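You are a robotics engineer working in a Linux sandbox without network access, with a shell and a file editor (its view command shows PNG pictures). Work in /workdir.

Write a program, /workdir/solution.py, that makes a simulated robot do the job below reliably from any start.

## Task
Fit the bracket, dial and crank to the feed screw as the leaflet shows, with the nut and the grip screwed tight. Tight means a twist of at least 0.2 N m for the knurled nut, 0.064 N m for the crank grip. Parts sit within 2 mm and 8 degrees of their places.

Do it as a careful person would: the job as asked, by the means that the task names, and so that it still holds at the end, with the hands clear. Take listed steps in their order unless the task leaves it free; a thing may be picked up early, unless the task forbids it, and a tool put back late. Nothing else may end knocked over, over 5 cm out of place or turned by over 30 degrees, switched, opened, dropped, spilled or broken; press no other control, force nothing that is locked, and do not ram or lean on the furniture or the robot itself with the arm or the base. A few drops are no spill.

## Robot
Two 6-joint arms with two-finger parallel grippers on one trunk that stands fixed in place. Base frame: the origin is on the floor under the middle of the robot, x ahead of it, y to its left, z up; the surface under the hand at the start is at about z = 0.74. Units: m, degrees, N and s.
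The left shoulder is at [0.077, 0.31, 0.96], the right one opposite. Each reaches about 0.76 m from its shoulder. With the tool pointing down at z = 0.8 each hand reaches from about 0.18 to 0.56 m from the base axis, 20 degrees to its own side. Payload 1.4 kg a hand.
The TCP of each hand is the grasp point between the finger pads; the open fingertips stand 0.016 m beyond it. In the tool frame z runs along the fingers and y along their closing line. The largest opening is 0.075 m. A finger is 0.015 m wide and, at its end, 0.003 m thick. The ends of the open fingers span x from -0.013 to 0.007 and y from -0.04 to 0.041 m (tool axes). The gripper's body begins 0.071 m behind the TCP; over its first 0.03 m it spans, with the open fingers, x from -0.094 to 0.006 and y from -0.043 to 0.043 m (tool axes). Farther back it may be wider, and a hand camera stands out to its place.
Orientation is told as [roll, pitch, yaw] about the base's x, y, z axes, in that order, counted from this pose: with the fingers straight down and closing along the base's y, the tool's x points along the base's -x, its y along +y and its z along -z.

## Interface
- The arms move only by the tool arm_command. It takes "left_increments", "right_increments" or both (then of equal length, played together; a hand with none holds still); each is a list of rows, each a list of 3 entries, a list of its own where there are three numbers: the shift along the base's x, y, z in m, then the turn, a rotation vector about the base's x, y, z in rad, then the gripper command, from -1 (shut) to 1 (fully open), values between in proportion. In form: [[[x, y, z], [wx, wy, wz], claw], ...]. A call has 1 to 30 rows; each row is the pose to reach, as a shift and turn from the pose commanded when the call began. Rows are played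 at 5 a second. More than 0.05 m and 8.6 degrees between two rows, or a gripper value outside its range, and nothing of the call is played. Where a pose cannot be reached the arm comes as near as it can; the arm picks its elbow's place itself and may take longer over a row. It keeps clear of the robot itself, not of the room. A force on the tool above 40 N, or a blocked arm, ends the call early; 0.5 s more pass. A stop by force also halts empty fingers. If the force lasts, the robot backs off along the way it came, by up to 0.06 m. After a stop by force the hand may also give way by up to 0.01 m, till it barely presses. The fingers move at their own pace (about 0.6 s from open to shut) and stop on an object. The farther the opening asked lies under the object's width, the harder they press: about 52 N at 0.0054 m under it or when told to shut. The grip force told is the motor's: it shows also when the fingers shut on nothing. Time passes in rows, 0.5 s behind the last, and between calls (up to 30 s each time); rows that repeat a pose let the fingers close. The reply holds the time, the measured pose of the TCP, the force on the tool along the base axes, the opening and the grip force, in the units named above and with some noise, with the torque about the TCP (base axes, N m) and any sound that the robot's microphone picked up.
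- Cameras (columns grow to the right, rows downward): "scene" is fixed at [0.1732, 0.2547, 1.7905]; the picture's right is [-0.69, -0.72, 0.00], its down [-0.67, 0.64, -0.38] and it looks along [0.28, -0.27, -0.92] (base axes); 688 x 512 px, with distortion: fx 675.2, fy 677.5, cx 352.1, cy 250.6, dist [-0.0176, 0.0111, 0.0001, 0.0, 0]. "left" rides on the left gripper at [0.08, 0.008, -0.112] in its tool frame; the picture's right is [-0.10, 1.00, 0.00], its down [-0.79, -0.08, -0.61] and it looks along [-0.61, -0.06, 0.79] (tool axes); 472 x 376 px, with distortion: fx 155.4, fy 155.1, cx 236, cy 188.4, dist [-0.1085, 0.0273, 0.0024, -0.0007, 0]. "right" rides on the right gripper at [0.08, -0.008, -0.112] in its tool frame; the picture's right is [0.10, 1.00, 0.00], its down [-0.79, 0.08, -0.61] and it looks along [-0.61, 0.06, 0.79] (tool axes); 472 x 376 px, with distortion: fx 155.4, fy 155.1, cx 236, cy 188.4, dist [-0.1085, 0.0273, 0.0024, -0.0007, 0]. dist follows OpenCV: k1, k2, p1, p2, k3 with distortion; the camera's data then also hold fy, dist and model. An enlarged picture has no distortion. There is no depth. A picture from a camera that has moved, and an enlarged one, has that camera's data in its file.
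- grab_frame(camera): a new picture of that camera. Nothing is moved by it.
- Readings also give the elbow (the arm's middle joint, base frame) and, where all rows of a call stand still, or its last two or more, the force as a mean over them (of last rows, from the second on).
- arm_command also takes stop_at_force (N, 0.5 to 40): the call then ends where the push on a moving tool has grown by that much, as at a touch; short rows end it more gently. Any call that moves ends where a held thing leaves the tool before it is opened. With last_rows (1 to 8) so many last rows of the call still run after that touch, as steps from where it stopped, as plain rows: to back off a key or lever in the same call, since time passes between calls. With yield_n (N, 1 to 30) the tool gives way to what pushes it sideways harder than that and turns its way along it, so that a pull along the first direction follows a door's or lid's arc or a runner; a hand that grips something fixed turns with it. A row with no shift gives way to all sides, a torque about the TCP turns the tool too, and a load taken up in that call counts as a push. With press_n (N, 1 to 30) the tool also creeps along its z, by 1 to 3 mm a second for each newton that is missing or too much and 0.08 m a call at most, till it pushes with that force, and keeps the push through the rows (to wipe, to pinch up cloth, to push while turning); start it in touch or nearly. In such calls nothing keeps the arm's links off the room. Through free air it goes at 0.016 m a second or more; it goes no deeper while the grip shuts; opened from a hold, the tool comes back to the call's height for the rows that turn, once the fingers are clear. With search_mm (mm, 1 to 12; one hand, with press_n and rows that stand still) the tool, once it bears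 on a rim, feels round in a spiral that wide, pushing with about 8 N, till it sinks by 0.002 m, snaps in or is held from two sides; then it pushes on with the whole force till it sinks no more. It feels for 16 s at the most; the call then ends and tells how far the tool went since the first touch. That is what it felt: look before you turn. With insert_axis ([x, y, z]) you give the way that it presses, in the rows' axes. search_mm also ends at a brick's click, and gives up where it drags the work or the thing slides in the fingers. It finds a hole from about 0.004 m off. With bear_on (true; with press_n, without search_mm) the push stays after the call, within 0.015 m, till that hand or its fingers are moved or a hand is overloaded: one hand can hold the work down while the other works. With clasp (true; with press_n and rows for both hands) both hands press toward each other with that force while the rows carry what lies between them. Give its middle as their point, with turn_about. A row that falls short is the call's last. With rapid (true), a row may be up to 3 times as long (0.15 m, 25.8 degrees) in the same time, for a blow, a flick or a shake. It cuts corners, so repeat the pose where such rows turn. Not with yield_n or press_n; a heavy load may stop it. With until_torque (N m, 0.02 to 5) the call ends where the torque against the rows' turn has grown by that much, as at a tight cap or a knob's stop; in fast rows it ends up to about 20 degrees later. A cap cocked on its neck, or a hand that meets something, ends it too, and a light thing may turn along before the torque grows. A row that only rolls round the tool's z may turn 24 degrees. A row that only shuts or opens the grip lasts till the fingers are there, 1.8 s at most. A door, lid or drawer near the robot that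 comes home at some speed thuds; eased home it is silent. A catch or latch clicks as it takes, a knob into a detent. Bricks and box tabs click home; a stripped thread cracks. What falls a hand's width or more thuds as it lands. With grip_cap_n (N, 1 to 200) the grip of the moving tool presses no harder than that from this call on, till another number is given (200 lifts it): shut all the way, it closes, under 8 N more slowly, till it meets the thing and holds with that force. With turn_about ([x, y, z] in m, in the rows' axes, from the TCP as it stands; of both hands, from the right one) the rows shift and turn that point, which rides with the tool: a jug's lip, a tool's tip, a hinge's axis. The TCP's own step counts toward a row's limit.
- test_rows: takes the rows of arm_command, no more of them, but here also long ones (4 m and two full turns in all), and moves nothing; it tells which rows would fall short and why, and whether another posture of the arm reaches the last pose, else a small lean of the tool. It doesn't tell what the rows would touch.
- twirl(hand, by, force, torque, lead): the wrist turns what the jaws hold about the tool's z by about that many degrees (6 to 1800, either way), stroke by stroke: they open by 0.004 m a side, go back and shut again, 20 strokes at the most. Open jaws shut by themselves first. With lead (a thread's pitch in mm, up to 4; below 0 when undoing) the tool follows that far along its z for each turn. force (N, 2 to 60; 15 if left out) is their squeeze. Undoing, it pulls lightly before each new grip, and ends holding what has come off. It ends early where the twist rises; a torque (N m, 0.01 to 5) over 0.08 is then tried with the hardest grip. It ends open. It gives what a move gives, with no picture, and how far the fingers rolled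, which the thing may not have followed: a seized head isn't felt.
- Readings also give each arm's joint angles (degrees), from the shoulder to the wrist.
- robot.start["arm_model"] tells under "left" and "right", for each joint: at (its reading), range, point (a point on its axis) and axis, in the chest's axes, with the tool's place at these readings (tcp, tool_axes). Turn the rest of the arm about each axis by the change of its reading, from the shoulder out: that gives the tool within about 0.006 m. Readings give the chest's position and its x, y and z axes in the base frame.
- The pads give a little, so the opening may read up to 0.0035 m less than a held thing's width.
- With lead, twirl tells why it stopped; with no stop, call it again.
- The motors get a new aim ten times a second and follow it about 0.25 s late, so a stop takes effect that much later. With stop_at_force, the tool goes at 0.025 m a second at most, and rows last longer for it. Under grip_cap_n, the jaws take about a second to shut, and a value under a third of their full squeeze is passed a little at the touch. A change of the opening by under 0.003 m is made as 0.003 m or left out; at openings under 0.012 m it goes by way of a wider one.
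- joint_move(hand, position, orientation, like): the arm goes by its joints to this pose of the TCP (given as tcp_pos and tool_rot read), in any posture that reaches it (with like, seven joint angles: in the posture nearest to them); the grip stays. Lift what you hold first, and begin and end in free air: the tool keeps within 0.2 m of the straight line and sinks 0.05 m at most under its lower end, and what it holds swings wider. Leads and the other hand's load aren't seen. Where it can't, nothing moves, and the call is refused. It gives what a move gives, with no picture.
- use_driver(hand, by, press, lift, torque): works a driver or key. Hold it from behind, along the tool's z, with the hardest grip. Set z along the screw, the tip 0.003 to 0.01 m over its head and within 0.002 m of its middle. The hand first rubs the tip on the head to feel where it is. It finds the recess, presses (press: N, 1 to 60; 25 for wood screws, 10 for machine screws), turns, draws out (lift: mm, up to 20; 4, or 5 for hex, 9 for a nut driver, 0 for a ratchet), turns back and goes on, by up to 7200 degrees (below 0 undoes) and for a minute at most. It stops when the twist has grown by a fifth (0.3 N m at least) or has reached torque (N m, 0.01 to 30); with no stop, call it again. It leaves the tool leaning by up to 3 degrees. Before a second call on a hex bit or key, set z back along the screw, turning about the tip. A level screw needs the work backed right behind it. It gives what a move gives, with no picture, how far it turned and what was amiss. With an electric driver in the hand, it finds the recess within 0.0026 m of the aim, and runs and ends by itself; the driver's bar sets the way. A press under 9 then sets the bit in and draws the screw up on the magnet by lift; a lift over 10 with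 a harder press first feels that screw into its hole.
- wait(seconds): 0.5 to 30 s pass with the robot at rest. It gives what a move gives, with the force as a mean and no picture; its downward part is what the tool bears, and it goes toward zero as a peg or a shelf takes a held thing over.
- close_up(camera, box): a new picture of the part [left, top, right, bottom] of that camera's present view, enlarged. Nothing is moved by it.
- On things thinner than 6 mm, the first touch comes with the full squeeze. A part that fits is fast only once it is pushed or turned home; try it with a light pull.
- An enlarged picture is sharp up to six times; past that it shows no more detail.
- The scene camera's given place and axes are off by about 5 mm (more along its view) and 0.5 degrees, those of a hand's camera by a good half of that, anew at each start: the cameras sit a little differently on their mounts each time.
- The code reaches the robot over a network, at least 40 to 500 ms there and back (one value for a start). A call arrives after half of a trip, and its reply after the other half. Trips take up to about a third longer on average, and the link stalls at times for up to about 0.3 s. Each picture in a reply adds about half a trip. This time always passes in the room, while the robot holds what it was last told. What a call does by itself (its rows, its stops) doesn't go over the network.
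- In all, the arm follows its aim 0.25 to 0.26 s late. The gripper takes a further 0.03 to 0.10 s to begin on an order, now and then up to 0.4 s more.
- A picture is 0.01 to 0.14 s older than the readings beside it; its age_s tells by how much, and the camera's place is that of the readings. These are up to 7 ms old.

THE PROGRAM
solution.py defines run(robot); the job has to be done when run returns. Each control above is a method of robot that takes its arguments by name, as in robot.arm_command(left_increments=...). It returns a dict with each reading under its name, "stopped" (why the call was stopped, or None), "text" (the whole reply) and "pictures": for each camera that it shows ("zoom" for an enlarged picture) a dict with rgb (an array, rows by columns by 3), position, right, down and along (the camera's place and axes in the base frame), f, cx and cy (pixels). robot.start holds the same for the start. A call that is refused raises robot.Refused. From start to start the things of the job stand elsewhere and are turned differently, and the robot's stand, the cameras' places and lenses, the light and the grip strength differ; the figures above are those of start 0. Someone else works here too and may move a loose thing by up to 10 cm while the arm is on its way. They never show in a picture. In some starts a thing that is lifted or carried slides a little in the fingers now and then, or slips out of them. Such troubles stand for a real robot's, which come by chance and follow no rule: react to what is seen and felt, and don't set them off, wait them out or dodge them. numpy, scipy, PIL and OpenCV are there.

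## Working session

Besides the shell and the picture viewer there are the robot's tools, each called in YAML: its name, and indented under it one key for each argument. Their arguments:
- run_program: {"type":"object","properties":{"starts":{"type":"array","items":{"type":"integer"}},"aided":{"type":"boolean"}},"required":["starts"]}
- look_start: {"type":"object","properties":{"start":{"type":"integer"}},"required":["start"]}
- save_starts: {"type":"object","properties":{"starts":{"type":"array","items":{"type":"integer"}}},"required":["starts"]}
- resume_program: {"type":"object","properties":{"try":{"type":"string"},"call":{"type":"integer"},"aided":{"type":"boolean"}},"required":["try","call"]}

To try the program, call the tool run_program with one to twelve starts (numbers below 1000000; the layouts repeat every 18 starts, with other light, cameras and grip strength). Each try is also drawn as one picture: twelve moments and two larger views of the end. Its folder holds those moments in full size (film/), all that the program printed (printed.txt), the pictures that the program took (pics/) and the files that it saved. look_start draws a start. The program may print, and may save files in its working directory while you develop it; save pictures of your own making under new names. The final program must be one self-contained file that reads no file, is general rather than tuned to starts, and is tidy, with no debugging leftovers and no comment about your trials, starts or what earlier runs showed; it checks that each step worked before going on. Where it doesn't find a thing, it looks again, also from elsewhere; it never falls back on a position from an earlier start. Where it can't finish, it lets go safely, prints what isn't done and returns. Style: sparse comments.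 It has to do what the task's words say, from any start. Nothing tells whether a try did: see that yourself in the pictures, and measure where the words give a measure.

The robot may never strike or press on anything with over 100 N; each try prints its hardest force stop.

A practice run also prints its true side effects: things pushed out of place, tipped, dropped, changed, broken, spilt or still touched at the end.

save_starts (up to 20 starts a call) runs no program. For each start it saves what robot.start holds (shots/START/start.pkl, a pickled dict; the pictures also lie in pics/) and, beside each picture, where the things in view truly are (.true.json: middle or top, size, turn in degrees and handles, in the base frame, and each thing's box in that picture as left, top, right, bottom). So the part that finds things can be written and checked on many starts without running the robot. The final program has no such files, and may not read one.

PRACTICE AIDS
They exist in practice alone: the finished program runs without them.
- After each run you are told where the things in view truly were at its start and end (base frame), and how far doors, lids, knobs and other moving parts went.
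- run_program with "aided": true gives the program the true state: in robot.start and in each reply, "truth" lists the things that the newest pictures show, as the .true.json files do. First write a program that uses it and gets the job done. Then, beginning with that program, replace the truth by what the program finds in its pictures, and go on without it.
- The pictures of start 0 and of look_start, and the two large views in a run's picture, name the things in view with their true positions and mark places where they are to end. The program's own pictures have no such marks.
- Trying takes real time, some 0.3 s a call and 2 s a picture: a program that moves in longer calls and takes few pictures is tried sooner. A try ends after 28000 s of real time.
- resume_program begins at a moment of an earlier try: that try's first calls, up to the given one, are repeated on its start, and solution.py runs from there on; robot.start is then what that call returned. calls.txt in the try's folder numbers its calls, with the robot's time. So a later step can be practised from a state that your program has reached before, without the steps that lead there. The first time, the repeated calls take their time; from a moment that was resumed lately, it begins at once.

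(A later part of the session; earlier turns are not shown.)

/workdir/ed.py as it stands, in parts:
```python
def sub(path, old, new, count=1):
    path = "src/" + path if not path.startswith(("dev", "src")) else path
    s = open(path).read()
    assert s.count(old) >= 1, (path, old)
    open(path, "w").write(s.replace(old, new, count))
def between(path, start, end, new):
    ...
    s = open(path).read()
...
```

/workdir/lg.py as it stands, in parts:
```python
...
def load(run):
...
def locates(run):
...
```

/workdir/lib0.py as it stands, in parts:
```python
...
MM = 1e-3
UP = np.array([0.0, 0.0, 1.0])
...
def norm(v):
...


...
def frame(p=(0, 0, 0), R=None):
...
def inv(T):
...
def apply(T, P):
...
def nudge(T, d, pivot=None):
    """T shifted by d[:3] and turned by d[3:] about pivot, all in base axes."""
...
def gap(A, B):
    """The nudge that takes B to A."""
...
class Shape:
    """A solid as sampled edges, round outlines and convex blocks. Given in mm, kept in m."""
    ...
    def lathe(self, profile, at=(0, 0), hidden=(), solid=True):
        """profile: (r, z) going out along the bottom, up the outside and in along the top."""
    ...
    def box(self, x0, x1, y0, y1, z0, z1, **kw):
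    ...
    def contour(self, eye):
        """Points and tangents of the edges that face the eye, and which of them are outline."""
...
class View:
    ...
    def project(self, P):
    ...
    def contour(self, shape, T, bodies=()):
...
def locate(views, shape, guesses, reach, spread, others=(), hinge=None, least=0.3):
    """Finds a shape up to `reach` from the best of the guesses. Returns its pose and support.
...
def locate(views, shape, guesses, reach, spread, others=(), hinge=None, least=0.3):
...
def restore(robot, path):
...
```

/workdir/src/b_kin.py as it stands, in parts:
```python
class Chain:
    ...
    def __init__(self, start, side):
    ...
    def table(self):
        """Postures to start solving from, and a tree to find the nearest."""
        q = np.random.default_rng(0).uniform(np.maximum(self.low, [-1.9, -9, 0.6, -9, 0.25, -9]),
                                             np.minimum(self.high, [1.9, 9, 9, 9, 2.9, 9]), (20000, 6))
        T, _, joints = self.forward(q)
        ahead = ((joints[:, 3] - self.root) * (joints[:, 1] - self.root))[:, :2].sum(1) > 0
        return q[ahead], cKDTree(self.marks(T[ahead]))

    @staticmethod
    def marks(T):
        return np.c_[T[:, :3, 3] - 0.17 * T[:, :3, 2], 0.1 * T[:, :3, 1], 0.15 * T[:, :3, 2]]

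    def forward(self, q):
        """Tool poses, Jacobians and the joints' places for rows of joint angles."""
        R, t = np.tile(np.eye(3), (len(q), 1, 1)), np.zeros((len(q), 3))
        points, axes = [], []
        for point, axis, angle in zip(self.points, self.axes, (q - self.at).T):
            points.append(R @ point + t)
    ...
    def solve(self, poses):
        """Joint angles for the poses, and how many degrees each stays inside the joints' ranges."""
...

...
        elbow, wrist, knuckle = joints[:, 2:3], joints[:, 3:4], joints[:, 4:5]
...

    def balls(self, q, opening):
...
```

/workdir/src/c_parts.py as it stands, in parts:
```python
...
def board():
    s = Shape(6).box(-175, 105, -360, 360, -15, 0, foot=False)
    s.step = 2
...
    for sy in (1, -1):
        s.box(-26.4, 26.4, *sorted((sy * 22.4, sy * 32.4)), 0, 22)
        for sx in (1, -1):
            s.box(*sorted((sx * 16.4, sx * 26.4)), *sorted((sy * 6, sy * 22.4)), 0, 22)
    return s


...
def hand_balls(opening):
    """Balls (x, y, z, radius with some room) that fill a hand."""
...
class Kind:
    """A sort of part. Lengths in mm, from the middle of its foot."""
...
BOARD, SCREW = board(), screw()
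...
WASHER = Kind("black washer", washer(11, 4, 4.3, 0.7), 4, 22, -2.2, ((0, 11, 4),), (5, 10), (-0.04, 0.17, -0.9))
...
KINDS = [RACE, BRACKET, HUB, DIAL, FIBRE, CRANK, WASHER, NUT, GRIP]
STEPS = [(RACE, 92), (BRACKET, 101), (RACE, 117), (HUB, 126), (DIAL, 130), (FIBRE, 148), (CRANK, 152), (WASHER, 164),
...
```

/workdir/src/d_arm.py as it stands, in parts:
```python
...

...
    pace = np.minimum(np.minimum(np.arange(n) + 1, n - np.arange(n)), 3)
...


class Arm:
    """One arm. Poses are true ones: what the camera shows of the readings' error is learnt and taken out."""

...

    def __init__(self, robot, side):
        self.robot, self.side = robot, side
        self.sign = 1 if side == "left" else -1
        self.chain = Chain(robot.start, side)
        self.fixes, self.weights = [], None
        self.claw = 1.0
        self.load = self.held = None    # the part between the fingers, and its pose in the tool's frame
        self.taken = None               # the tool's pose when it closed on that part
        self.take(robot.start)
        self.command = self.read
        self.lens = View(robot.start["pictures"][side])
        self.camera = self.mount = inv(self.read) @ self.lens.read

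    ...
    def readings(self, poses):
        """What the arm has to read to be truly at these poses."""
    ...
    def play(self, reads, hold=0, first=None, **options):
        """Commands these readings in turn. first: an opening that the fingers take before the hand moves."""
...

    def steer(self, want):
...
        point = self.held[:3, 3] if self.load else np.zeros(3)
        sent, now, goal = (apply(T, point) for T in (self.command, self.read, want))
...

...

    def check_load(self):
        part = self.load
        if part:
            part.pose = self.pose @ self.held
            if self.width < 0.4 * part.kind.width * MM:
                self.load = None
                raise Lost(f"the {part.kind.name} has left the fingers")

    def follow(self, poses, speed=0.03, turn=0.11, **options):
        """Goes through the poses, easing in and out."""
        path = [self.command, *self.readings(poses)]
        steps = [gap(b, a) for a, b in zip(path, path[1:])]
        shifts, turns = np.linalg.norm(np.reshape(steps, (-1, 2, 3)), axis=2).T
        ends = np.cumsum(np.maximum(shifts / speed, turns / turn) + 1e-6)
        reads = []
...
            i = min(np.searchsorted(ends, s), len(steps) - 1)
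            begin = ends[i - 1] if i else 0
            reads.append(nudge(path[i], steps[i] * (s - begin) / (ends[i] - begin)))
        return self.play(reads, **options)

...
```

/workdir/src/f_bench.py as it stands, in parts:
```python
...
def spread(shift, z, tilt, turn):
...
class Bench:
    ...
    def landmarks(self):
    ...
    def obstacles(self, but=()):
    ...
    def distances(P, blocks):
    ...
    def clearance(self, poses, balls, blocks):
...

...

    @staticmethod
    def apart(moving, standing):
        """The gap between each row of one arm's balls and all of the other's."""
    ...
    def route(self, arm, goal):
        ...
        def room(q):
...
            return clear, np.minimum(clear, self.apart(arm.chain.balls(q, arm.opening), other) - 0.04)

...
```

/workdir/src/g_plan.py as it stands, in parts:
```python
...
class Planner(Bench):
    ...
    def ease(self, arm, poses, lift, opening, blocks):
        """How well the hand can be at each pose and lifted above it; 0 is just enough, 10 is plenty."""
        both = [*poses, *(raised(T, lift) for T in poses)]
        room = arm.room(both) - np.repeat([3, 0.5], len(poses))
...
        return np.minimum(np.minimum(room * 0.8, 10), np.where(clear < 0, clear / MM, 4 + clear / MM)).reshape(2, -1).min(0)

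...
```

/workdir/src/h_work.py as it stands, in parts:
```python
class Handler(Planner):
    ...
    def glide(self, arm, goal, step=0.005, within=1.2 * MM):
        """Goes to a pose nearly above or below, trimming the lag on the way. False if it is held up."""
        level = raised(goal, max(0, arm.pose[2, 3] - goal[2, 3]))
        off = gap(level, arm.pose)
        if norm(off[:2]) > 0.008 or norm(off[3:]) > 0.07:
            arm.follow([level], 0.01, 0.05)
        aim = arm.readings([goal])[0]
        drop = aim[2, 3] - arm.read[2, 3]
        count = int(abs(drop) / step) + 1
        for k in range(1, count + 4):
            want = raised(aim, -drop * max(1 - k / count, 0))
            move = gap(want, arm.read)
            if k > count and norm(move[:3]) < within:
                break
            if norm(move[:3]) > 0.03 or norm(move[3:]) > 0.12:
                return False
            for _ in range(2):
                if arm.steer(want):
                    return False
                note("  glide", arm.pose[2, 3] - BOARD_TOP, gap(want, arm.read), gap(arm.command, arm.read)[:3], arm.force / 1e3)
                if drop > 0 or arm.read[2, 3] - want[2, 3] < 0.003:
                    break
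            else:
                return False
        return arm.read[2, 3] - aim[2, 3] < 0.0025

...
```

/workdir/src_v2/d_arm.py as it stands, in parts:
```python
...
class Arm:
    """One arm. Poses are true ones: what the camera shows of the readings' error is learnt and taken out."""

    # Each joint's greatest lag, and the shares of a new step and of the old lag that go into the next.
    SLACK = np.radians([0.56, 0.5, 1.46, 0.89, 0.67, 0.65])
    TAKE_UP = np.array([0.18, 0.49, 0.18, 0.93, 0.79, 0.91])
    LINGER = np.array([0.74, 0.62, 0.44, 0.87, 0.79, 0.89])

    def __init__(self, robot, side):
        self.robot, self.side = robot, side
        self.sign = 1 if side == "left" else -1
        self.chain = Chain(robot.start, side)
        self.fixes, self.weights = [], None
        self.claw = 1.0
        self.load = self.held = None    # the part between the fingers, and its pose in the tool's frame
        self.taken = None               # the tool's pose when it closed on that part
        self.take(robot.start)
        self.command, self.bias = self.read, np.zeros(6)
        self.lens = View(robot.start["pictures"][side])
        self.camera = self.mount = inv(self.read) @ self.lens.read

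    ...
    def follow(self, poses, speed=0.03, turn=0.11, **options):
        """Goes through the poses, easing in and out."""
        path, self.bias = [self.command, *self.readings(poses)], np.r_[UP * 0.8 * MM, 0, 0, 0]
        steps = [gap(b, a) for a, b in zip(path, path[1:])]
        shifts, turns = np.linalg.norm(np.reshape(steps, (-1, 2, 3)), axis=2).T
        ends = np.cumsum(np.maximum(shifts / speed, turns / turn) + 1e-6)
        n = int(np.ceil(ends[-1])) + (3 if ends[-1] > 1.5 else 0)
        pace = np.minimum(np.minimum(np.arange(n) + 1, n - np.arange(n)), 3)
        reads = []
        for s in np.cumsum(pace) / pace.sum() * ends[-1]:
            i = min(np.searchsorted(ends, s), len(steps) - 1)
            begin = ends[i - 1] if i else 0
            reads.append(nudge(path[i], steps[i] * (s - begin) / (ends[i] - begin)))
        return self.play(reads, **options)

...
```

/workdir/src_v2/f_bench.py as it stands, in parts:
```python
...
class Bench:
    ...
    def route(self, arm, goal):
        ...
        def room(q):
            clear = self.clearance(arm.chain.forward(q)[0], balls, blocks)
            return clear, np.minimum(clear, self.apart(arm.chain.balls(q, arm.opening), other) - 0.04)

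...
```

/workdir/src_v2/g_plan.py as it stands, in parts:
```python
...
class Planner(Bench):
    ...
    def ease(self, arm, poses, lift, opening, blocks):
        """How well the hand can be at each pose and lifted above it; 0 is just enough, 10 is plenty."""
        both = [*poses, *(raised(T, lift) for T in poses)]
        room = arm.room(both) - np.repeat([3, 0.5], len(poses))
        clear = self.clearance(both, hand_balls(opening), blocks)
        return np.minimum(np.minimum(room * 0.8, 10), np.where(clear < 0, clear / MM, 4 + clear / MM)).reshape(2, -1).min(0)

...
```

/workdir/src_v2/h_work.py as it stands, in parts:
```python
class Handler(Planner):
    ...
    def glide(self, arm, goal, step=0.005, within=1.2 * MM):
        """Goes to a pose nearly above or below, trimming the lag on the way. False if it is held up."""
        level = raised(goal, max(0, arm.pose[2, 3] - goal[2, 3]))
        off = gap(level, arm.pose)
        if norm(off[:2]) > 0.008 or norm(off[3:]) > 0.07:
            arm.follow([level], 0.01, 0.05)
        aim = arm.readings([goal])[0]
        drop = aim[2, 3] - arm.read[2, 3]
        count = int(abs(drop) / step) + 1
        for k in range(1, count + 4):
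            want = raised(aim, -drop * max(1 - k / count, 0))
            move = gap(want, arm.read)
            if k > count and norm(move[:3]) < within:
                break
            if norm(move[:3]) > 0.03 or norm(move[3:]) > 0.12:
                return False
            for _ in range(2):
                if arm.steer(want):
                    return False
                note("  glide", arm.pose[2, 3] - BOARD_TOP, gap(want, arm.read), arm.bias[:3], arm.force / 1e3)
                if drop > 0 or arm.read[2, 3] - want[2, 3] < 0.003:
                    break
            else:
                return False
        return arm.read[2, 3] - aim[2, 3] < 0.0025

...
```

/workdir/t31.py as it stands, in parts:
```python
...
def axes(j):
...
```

```bash
cd /workdir && rm -rf src_v2 && cp -r src src_v2 && cat ed.py && python3 - <<'E'
from ed import *
# models
between('c_parts.py', 'NUT = Kind(', 'KINDS = [', '''NUT = Kind("nut", Shape(1.2).lathe([(4.2, 0), (6.9, 0), (6.9, 3), (12.2, 3), (13.3, 4.5), (13.3, 13.5), (12.2, 15), (4.7, 15),
                                    (4.7, 0)], hidden=(2,)), 15, 26, 4, ((0, 13.3, 15),), (5.5, 12), (0.08, -0.33, -0.33))
GRIP = Kind("grip", Shape(1).lathe([(0, 0), (1.6, 0), (2.7, 1), (2.7, 10), (6.5, 10), (6.5, 14), (6, 14), (8.1, 20.7), (8.9, 38.2),
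                                    (8.5, 51.7), (6, 56.7), (0, 58)], hidden=(2, 3, 6, 7, 8, 9)),
            58, 17.6, 24, ((0, 9, 58),), (0, 7), (-0.02, 0.11, -1.03))
''')
sub('c_parts.py', '''    s.step = 2
    for sy''', '''    s.step = 2
    s.box(-14, 14, -284, -256, 0, 14)
    for sy''')
# steering and swings
between('d_arm.py', "    # Each joint's greatest lag", "    def __init__(self, robot, side):", '''    # How far each joint trails its aim: by friction, and by this share of its step in a row.
    FRICTION = np.radians([0.05, 0.3, 0.15, 0.65, 0.7, 0.5])
    DELAY = np.array([0, 0, 0, 0.5, 0.5, 0.5])

''')
sub('d_arm.py', "self.command, self.bias = self.read, np.zeros(6)", "self.command = self.read")
between('d_arm.py', "    def steer(self, want):", "    def check_load(self):", '''    def steer(self, want):
        """One short move to a reading, with the present lag added: most of it stays."""
        point = self.held[:3, 3] if self.load else np.zeros(3)
        sent, now, goal = (apply(T, point) for T in (self.command, self.read, want))
        lag = np.clip(0.93 * (sent - now) + 0.07 * (goal - now) + UP * 0.2 * MM, -0.008, 0.008)
        return self.play([nudge(want, np.r_[lag, 0, 0, 0])], hold=1)

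    def swing(self, poses, **options):
        """Turns the hand through poses round a point, paced by the fastest joint, with each aimed ahead by its lag."""
        q = self.chain.solve(self.readings(poses))[0]
        turns = [norm(gap(b, a)[3:]) for a, b in zip(poses, poses[1:])]
        ends = np.r_[0, np.cumsum(np.maximum(np.abs(np.diff(q, axis=0)).max(1), turns))]
        stops = eased(ends[-1] / np.radians(5.5)) * ends[-1]
        q = np.transpose([np.interp(np.r_[0, stops], ends, joint) for joint in q.T])
        steps = np.diff(q, axis=0)
        ahead = self.FRICTION * np.tanh(steps / 0.005) + self.DELAY * np.r_[steps[1:], steps[:1] * 0]
        return self.play(list(self.chain.forward(q[1:] + ahead)[0]), **options)

''')
sub('d_arm.py', "path, self.bias = [self.command, *self.readings(poses)], np.r_[UP * 0.8 * MM, 0, 0, 0]", "path = [self.command, *self.readings(poses)]")
sub('d_arm.py', '''        n = int(np.ceil(ends[-1])) + (3 if ends[-1] > 1.5 else 0)
        pace = np.minimum(np.minimum(np.arange(n) + 1, n - np.arange(n)), 3)
        reads = []
        for s in np.cumsum(pace) / pace.sum() * ends[-1]:''', '''        reads = []
        for s in eased(ends[-1]) * ends[-1]:''')
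sub('d_arm.py', '''class Arm:
''', '''def eased(steps):
    """The shares of a way, so many full steps long, that are done after each row; slow at both ends."""
    n = int(np.ceil(steps)) + (3 if steps > 1.5 else 0)
    pace = np.minimum(np.minimum(np.arange(n) + 1, n - np.arange(n)), 3)
    return np.cumsum(pace) / pace.sum()


class Arm:
''')
sub('h_work.py', "gap(want, arm.read), arm.bias[:3], arm.force / 1e3)", "gap(want, arm.read), gap(arm.command, arm.read)[:3], arm.force / 1e3)")
# wrist motor
between('b_kin.py', "    def balls(self, q, opening):", None, '''    def limb(self, q):
        """Balls (x, y, z, radius) that fill the forearm and the wrist's motors, for rows of joint angles."""
        _, J, joints = self.forward(q)
        elbow, wrist, knuckle = joints[:, 2:3], joints[:, 3:4], joints[:, 4:5]
        out = J[:, None, 3:, 4] * np.sign(self.axes[4] @ (self.points[4] - self.points[5]))
        P = np.concatenate([knuckle + out * [[0.005], [0.035]], elbow + (wrist - elbow) * np.linspace(0, 1, 6)[:, None]], 1)
        return np.dstack([P, np.full(P.shape[:2], 0.045)])

    def balls(self, q, opening):
        """Those and the hand's."""
        T, hand = self.forward(q)[0], hand_balls(opening)
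        P = hand[:, :3] @ T[:, :3, :3].transpose(0, 2, 1) + T[:, None, :3, 3]
        return np.concatenate([np.dstack([P, np.tile(hand[:, 3], (len(q), 1))]), self.limb(q)], 1)
''') if False else None
s=open('src/b_kin.py').read(); i=s.index("    def balls(self, q, opening):")
open('src/b_kin.py','w').write(s[:i]+'''    def limb(self, q):
        """Balls (x, y, z, radius) that fill the forearm and the wrist's motors, for rows of joint angles."""
        _, J, joints = self.forward(q)
        elbow, wrist, knuckle = joints[:, 2:3], joints[:, 3:4], joints[:, 4:5]
        out = J[:, None, 3:, 4] * np.sign(self.axes[4] @ (self.points[4] - self.points[5]))
        P = np.concatenate([knuckle + out * [[0.005], [0.035]], elbow + (wrist - elbow) * np.linspace(0, 1, 6)[:, None]], 1)
        return np.dstack([P, np.full(P.shape[:2], 0.045)])

    def balls(self, q, opening):
        """The same for the whole of hand and forearm."""
        T, hand = self.forward(q)[0], hand_balls(opening)
        P = hand[:, :3] @ T[:, :3, :3].transpose(0, 2, 1) + T[:, None, :3, 3]
        return np.concatenate([np.dstack([P, np.tile(hand[:, 3], (len(q), 1))]), self.limb(q)], 1)
''')
sub('f_bench.py', '''    @staticmethod
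    def apart(''', '''    def limb_clearance(self, arm, q, blocks):
        balls = arm.chain.limb(q)
        return (self.distances(apply(inv(self.base), balls[..., :3]), blocks) - balls[..., 3]).min(1)

    @staticmethod
    def apart(''')
sub('f_bench.py', "clear = self.clearance(arm.chain.forward(q)[0], balls, blocks)", "clear = np.minimum(self.clearance(arm.chain.forward(q)[0], balls, blocks), self.limb_clearance(arm, q, blocks))")
sub('g_plan.py', '''        clear = self.clearance(both, hand_balls(opening), blocks)
''', '''        clear = np.minimum(self.clearance(both, hand_balls(opening), blocks),
                           self.limb_clearance(arm, arm.chain.solve(both)[0], blocks) - 0.005)
''')
E
sh build.sh; python3 - <<'E'
exec(open('/workdir/lg.py').read())
L=load('034_start37'); job=restore(None,'runs/034_start37/state_p8_2.pkl'); arm=job.arms[1]
T=[r[9] for r in L if r[0]=='play' and r[1]==204 and r[3]=='right'][2]
q=arm.chain.solve([T])[0]; print((arm.chain.limb(q)[0,:2]*1e3).round(), job.limb_clearance(arm,q,np.r_[job.obstacles([job.parts[8]]),job.SPINDLE]))
r=[r for r in locates('034_start36') if r['cnt']==193][0]; v=r['views']()[0]
job=restore(None,'runs/034_start36/state_p9_1.pkl')
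T,s=locate([v],GRIP.shape,[job.base@frame([0,-.27,.004])],.012,spread(8,.3,.2,0),job.landmarks()); print(s,apply(inv(job.base),T[:3,3]))
im=cv2.resize(v.rgb,None,fx=2,fy=2)
for sh,P in [(GRIP.shape,T),(BOARD,job.base)]:
    for x,y in v.project(v.contour(sh,P,job.landmarks())[0])*2: cv2.circle(im,(int(x),int(y)),1,(0,255,0),-1)
cv2.imwrite('/tmp/a.png',im[::-1,::-1,::-1])
E
```

```text
def sub(path, old, new, count=1):
    path = "src/" + path if not path.startswith(("dev", "src")) else path
    s = open(path).read()
    assert s.count(old) >= 1, (path, old)
    open(path, "w").write(s.replace(old, new, count))
def between(path, start, end, new):
    path = "src/" + path if not path.startswith(("dev", "src")) else path
    s = open(path).read()
    a = s.index(start); b = s.index(end, a + 1) if end else len(s)
    open(path, "w").write(s[:a] + new + s[b:])
[[448.  98. 964.  45.]
 [469. 119. 967.  45.]] [-0.01340434]
0.9666666666666667 [ 0.00087671 -0.27028441  0.0040722 ]
```

View /tmp/a.png

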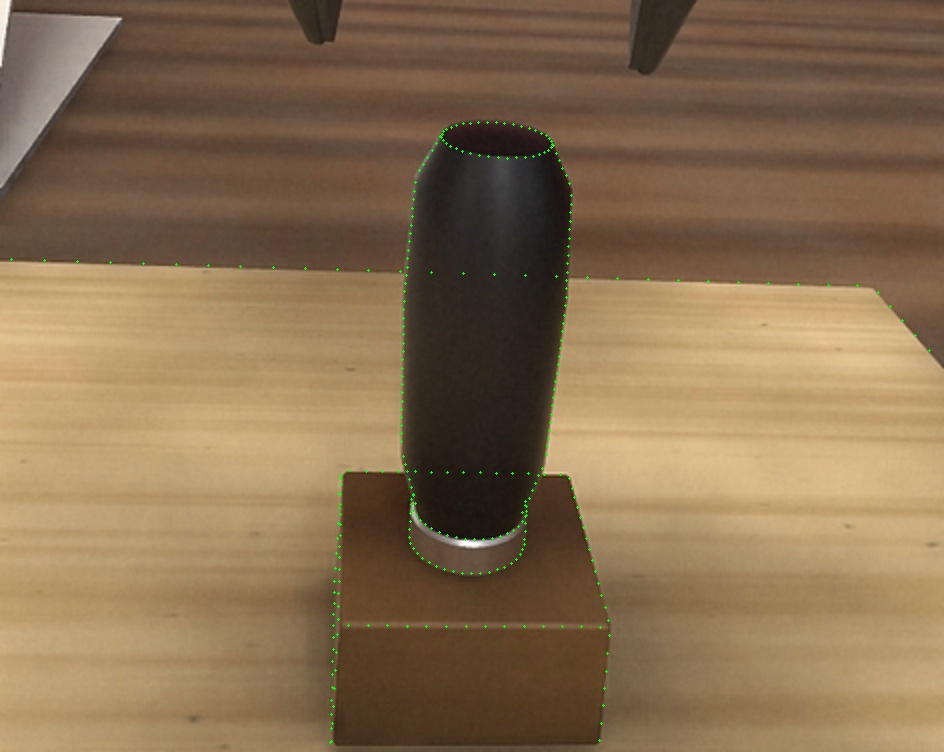

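```bash
cd /workdir && wc -l src/*.py && cat src/d_arm.py
```

```text
  427 src/a_geom.py
   80 src/b_kin.py
  136 src/c_parts.py
  208 src/d_arm.py
   76 src/e_scan.py
  354 src/f_bench.py
  156 src/g_plan.py
  366 src/h_work.py
   88 src/i_job.py
 1891 total


class Trouble(Exception):
    """A step didn't work."""


class Lost(Trouble):
    """A part isn't where it was thought to be."""


def eased(steps):
    """The shares of a way, so many full steps long, that are done after each row; slow at both ends."""
    n = int(np.ceil(steps)) + (3 if steps > 1.5 else 0)
    pace = np.minimum(np.minimum(np.arange(n) + 1, n - np.arange(n)), 3)
    return np.cumsum(pace) / pace.sum()


class Arm:
    """One arm. Poses are true ones: what the camera shows of the readings' error is learnt and taken out."""

    # How far each joint trails its aim: by friction, and by this share of its step in a row.
    FRICTION = np.radians([0.05, 0.3, 0.15, 0.65, 0.7, 0.5])
    DELAY = np.array([0, 0, 0, 0.5, 0.5, 0.5])

    def __init__(self, robot, side):
        self.robot, self.side = robot, side
        self.sign = 1 if side == "left" else -1
        self.chain = Chain(robot.start, side)
        self.fixes, self.weights = [], None
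        self.claw = 1.0
        self.load = self.held = None    # the part between the fingers, and its pose in the tool's frame
        self.taken = None               # the tool's pose when it closed on that part
        self.take(robot.start)
        self.command = self.read
        self.lens = View(robot.start["pictures"][side])
        self.camera = self.mount = inv(self.read) @ self.lens.read

    def take(self, reply):
        def get(key):
            return reply[f"{self.side}_{key}"]
        self.read = frame(get("tcp_pos"), Rotation.from_euler("xyz", get("tool_rot"), degrees=True).as_matrix() @ TOOL_DOWN)
        self.q = np.radians(get("joint angles"))[Chain.JOINTS]
        self.width = get("grip_width")
        self.force, self.moment = np.array(get("force")), np.array(get("moment"))
        return reply

    def _causes(self, q):
        """How each source of error (joint zeros, sag, play, mounting) moves the tool, per standard deviation."""
        T, J, _ = self.chain.forward(q)
        R, eye = T[:, :3, :3], np.tile(np.eye(3), (len(q), 1, 1))
        weight = -(J[:, 2] + np.cross(J[:, 3:], (R @ [-0.02, 0, -0.11])[..., None], axis=1)[:, 2])
        lever = np.cross(eye, (T[:, :3, 3] - self.chain.root)[:, None]).transpose(0, 2, 1)
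        return np.concatenate([J * np.radians([0.3, 0.3, 0.5, 2.5, 1.5, 2.0]),
                               J * (weight * np.radians([0, 0.5, 1.5, 4, 3, 0]))[:, None],
                               J[..., 4:] * (np.tanh(weight[:, 4:] / 0.01) * np.radians([0.2, 0.8]))[:, None],
                               np.concatenate([eye * 0.008, eye * 0], 1),
                               np.concatenate([R * 0.002, R * 0], 1),
                               np.concatenate([lever, eye], 1) * np.radians(0.5)], 2)

    def _kernel(self, qa, ta, qb, tb):
        K = np.einsum("aik,bjk->aibj", self._causes(qa), self._causes(qb))
        near = np.exp(-0.5 * (((qa[:, None] - qb) / 0.5) ** 2).sum(2))
        recent = np.exp(-np.abs(ta[:, None] - tb) / 3)
        K += np.einsum("ab,ij->aibj", near * (1 + recent), np.diag([0.6 * MM] * 3 + [0.003] * 3) ** 2)
        return K.reshape(6 * len(qa), 6 * len(qb))

    def learn(self, true, cov):
        self.fixes = [*self.fixes[-45:], (self.q, gap(true, self.read), cov)]
        self._weigh()

    def _weigh(self):
        q, errors, covs = (np.array(a) for a in zip(*self.fixes))
        age = np.arange(len(q))[::-1]
        self.weights = q, age, np.linalg.inv(self._kernel(q, age, q, age) + block_diag(*covs)), errors.ravel()

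    def remount(self, mount):
        """Takes on a better place of the camera on the hand, and what follows from it for the earlier fixes."""
        change, self.mount = self.mount @ inv(mount), mount
        tools = self.chain.forward(np.array([f[0] for f in self.fixes]))[0]
        self.fixes = [(q, error + gap(T @ change, T), cov) for (q, error, cov), T in zip(self.fixes, tools)]
        self._weigh()

    def error(self, q):
        if not self.fixes:
            return np.zeros((len(q), 6))
        known, age, inverse, errors = self.weights
        return (self._kernel(q, np.zeros(len(q)), known, age) @ (inverse @ errors)).reshape(-1, 6)

    def doubt(self):
        """Covariance of the present pose."""
        q, now = self.q[None], np.array([-1])
        cov = self._kernel(q, now, q, now)
        if self.fixes:
            K = self._kernel(q, now, *self.weights[:2])
            cov = cov - K @ self.weights[2] @ K.T
        return cov

    @property
    def pose(self):
        return nudge(self.read, self.error(self.q[None])[0])

    def readings(self, poses):
        """What the arm has to read to be truly at these poses."""
        reads = poses
        for _ in range(2):
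            reads = [nudge(T, -d) for T, d in zip(poses, self.error(self.chain.solve(reads)[0]))]
        return reads

    def room(self, poses):
        """Degrees to spare in the joints at these poses; below 0 where they are out of reach."""
        q, room = self.chain.solve(poses)
        near = np.flatnonzero(room > -12)
        if len(near):
            room[near] = self.chain.solve([nudge(poses[i], -d) for i, d in zip(near, self.error(q[near]))])[1]
        return room

    def above(self, pose, rise):
        """A pose raised, and drawn toward the shoulder where the arm can't reach straight up."""
        back = unit((self.chain.root - pose[:3, 3]) * [1, 1, 0])
        poses = [nudge(pose, np.r_[(UP + back * b) * rise, 0, 0, 0]) for b in (0, 0.1, 0.2, 0.35)]
        return poses[np.argmax(np.minimum(self.room(poses), 0.5))]

    @property
    def opening(self):
        return round(self.width / MM)

    def balls(self, poses=None):
        q = self.q[None] if poses is None else self.chain.solve(poses)[0]
        return self.chain.balls(q, self.opening)

    def play(self, reads, hold=0, first=None, **options):
        """Commands these readings in turn. first: an opening that the fingers take before the hand moves."""
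        reads = [*reads, *reads[-1:] * hold]
        if first is not None:
            self.claw = float(np.clip(2 * first / 0.075 - 1, -1, 1))
            reads.insert(0, self.command)
        for i in range(0, len(reads), 30):
            steps = [gap(T, self.command) for T in reads[i:i + 30]]
            rows = [[d[:3].tolist(), d[3:].tolist(), self.claw] for d in steps]
            reply = self.take(self.robot.arm_command(**{self.side + "_increments": rows}, **options))
            stopped = reply["stopped"] or next((str(v) for k, v in reply.items() if "out of reach" in k), None)
            self.command = reads[i:i + 30][-1]
            if stopped or hold > 1 and i + 30 >= len(reads) and norm(gap(self.command, self.read)[:3]) > 0.009:
                self.command = self.read
            self.check_load()
            if stopped:
                return stopped
        return None

    def steer(self, want):
        """One short move to a reading, with the present lag added: most of it stays."""
        point = self.held[:3, 3] if self.load else np.zeros(3)
        sent, now, goal = (apply(T, point) for T in (self.command, self.read, want))
        lag = np.clip(0.93 * (sent - now) + 0.07 * (goal - now) + UP * 0.2 * MM, -0.008, 0.008)
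        return self.play([nudge(want, np.r_[lag, 0, 0, 0])], hold=1)

    def swing(self, poses, **options):
        """Turns the hand through poses round a point, paced by the fastest joint, with each aimed ahead by its lag."""
        q = self.chain.solve(self.readings(poses))[0]
        turns = [norm(gap(b, a)[3:]) for a, b in zip(poses, poses[1:])]
        ends = np.r_[0, np.cumsum(np.maximum(np.abs(np.diff(q, axis=0)).max(1), turns))]
        stops = eased(ends[-1] / np.radians(5.5)) * ends[-1]
        q = np.transpose([np.interp(np.r_[0, stops], ends, joint) for joint in q.T])
        steps = np.diff(q, axis=0)
        ahead = self.FRICTION * np.tanh(steps / 0.005) + self.DELAY * np.r_[steps[1:], steps[:1] * 0]
        return self.play(list(self.chain.forward(q[1:] + ahead)[0]), **options)

    def check_load(self):
        part = self.load
        if part:
            part.pose = self.pose @ self.held
            if self.width < 0.4 * part.kind.width * MM:
                self.load = None
                raise Lost(f"the {part.kind.name} has left the fingers")

    def follow(self, poses, speed=0.03, turn=0.11, **options):
        """Goes through the poses, easing in and out."""
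        path = [self.command, *self.readings(poses)]
        steps = [gap(b, a) for a, b in zip(path, path[1:])]
        shifts, turns = np.linalg.norm(np.reshape(steps, (-1, 2, 3)), axis=2).T
        ends = np.cumsum(np.maximum(shifts / speed, turns / turn) + 1e-6)
        reads = []
        for s in eased(ends[-1]) * ends[-1]:
            i = min(np.searchsorted(ends, s), len(steps) - 1)
            begin = ends[i - 1] if i else 0
            reads.append(nudge(path[i], steps[i] * (s - begin) / (ends[i] - begin)))
        return self.play(reads, **options)

    def jaws(self, opening, **options):
        return self.play([self.command], first=opening, **options)

    def picture(self, box=None):
        if box is None:
            view = View(self.robot.grab_frame(camera=self.side)["pictures"][self.side])
        else:
            view = View(self.robot.close_up(camera=self.side, box=[int(b) for b in box])["pictures"]["zoom"])
        self.read = view.read @ inv(self.camera)
        view.T = self.pose @ self.mount
        return view

    def zoom(self, points):
        """An enlarged picture that takes in the points."""
        self.lens.T = self.pose @ self.mount
        uv = self.lens.project(points)
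        size = self.lens.size
        half = size * np.clip((np.ptp(uv, axis=0) / size).max(), 1 / 6, 0.9) / 2
        mid = np.clip((uv.min(0) + uv.max(0)) / 2, half, size - half)
        return self.picture(np.r_[mid - half, mid + half].round())
```

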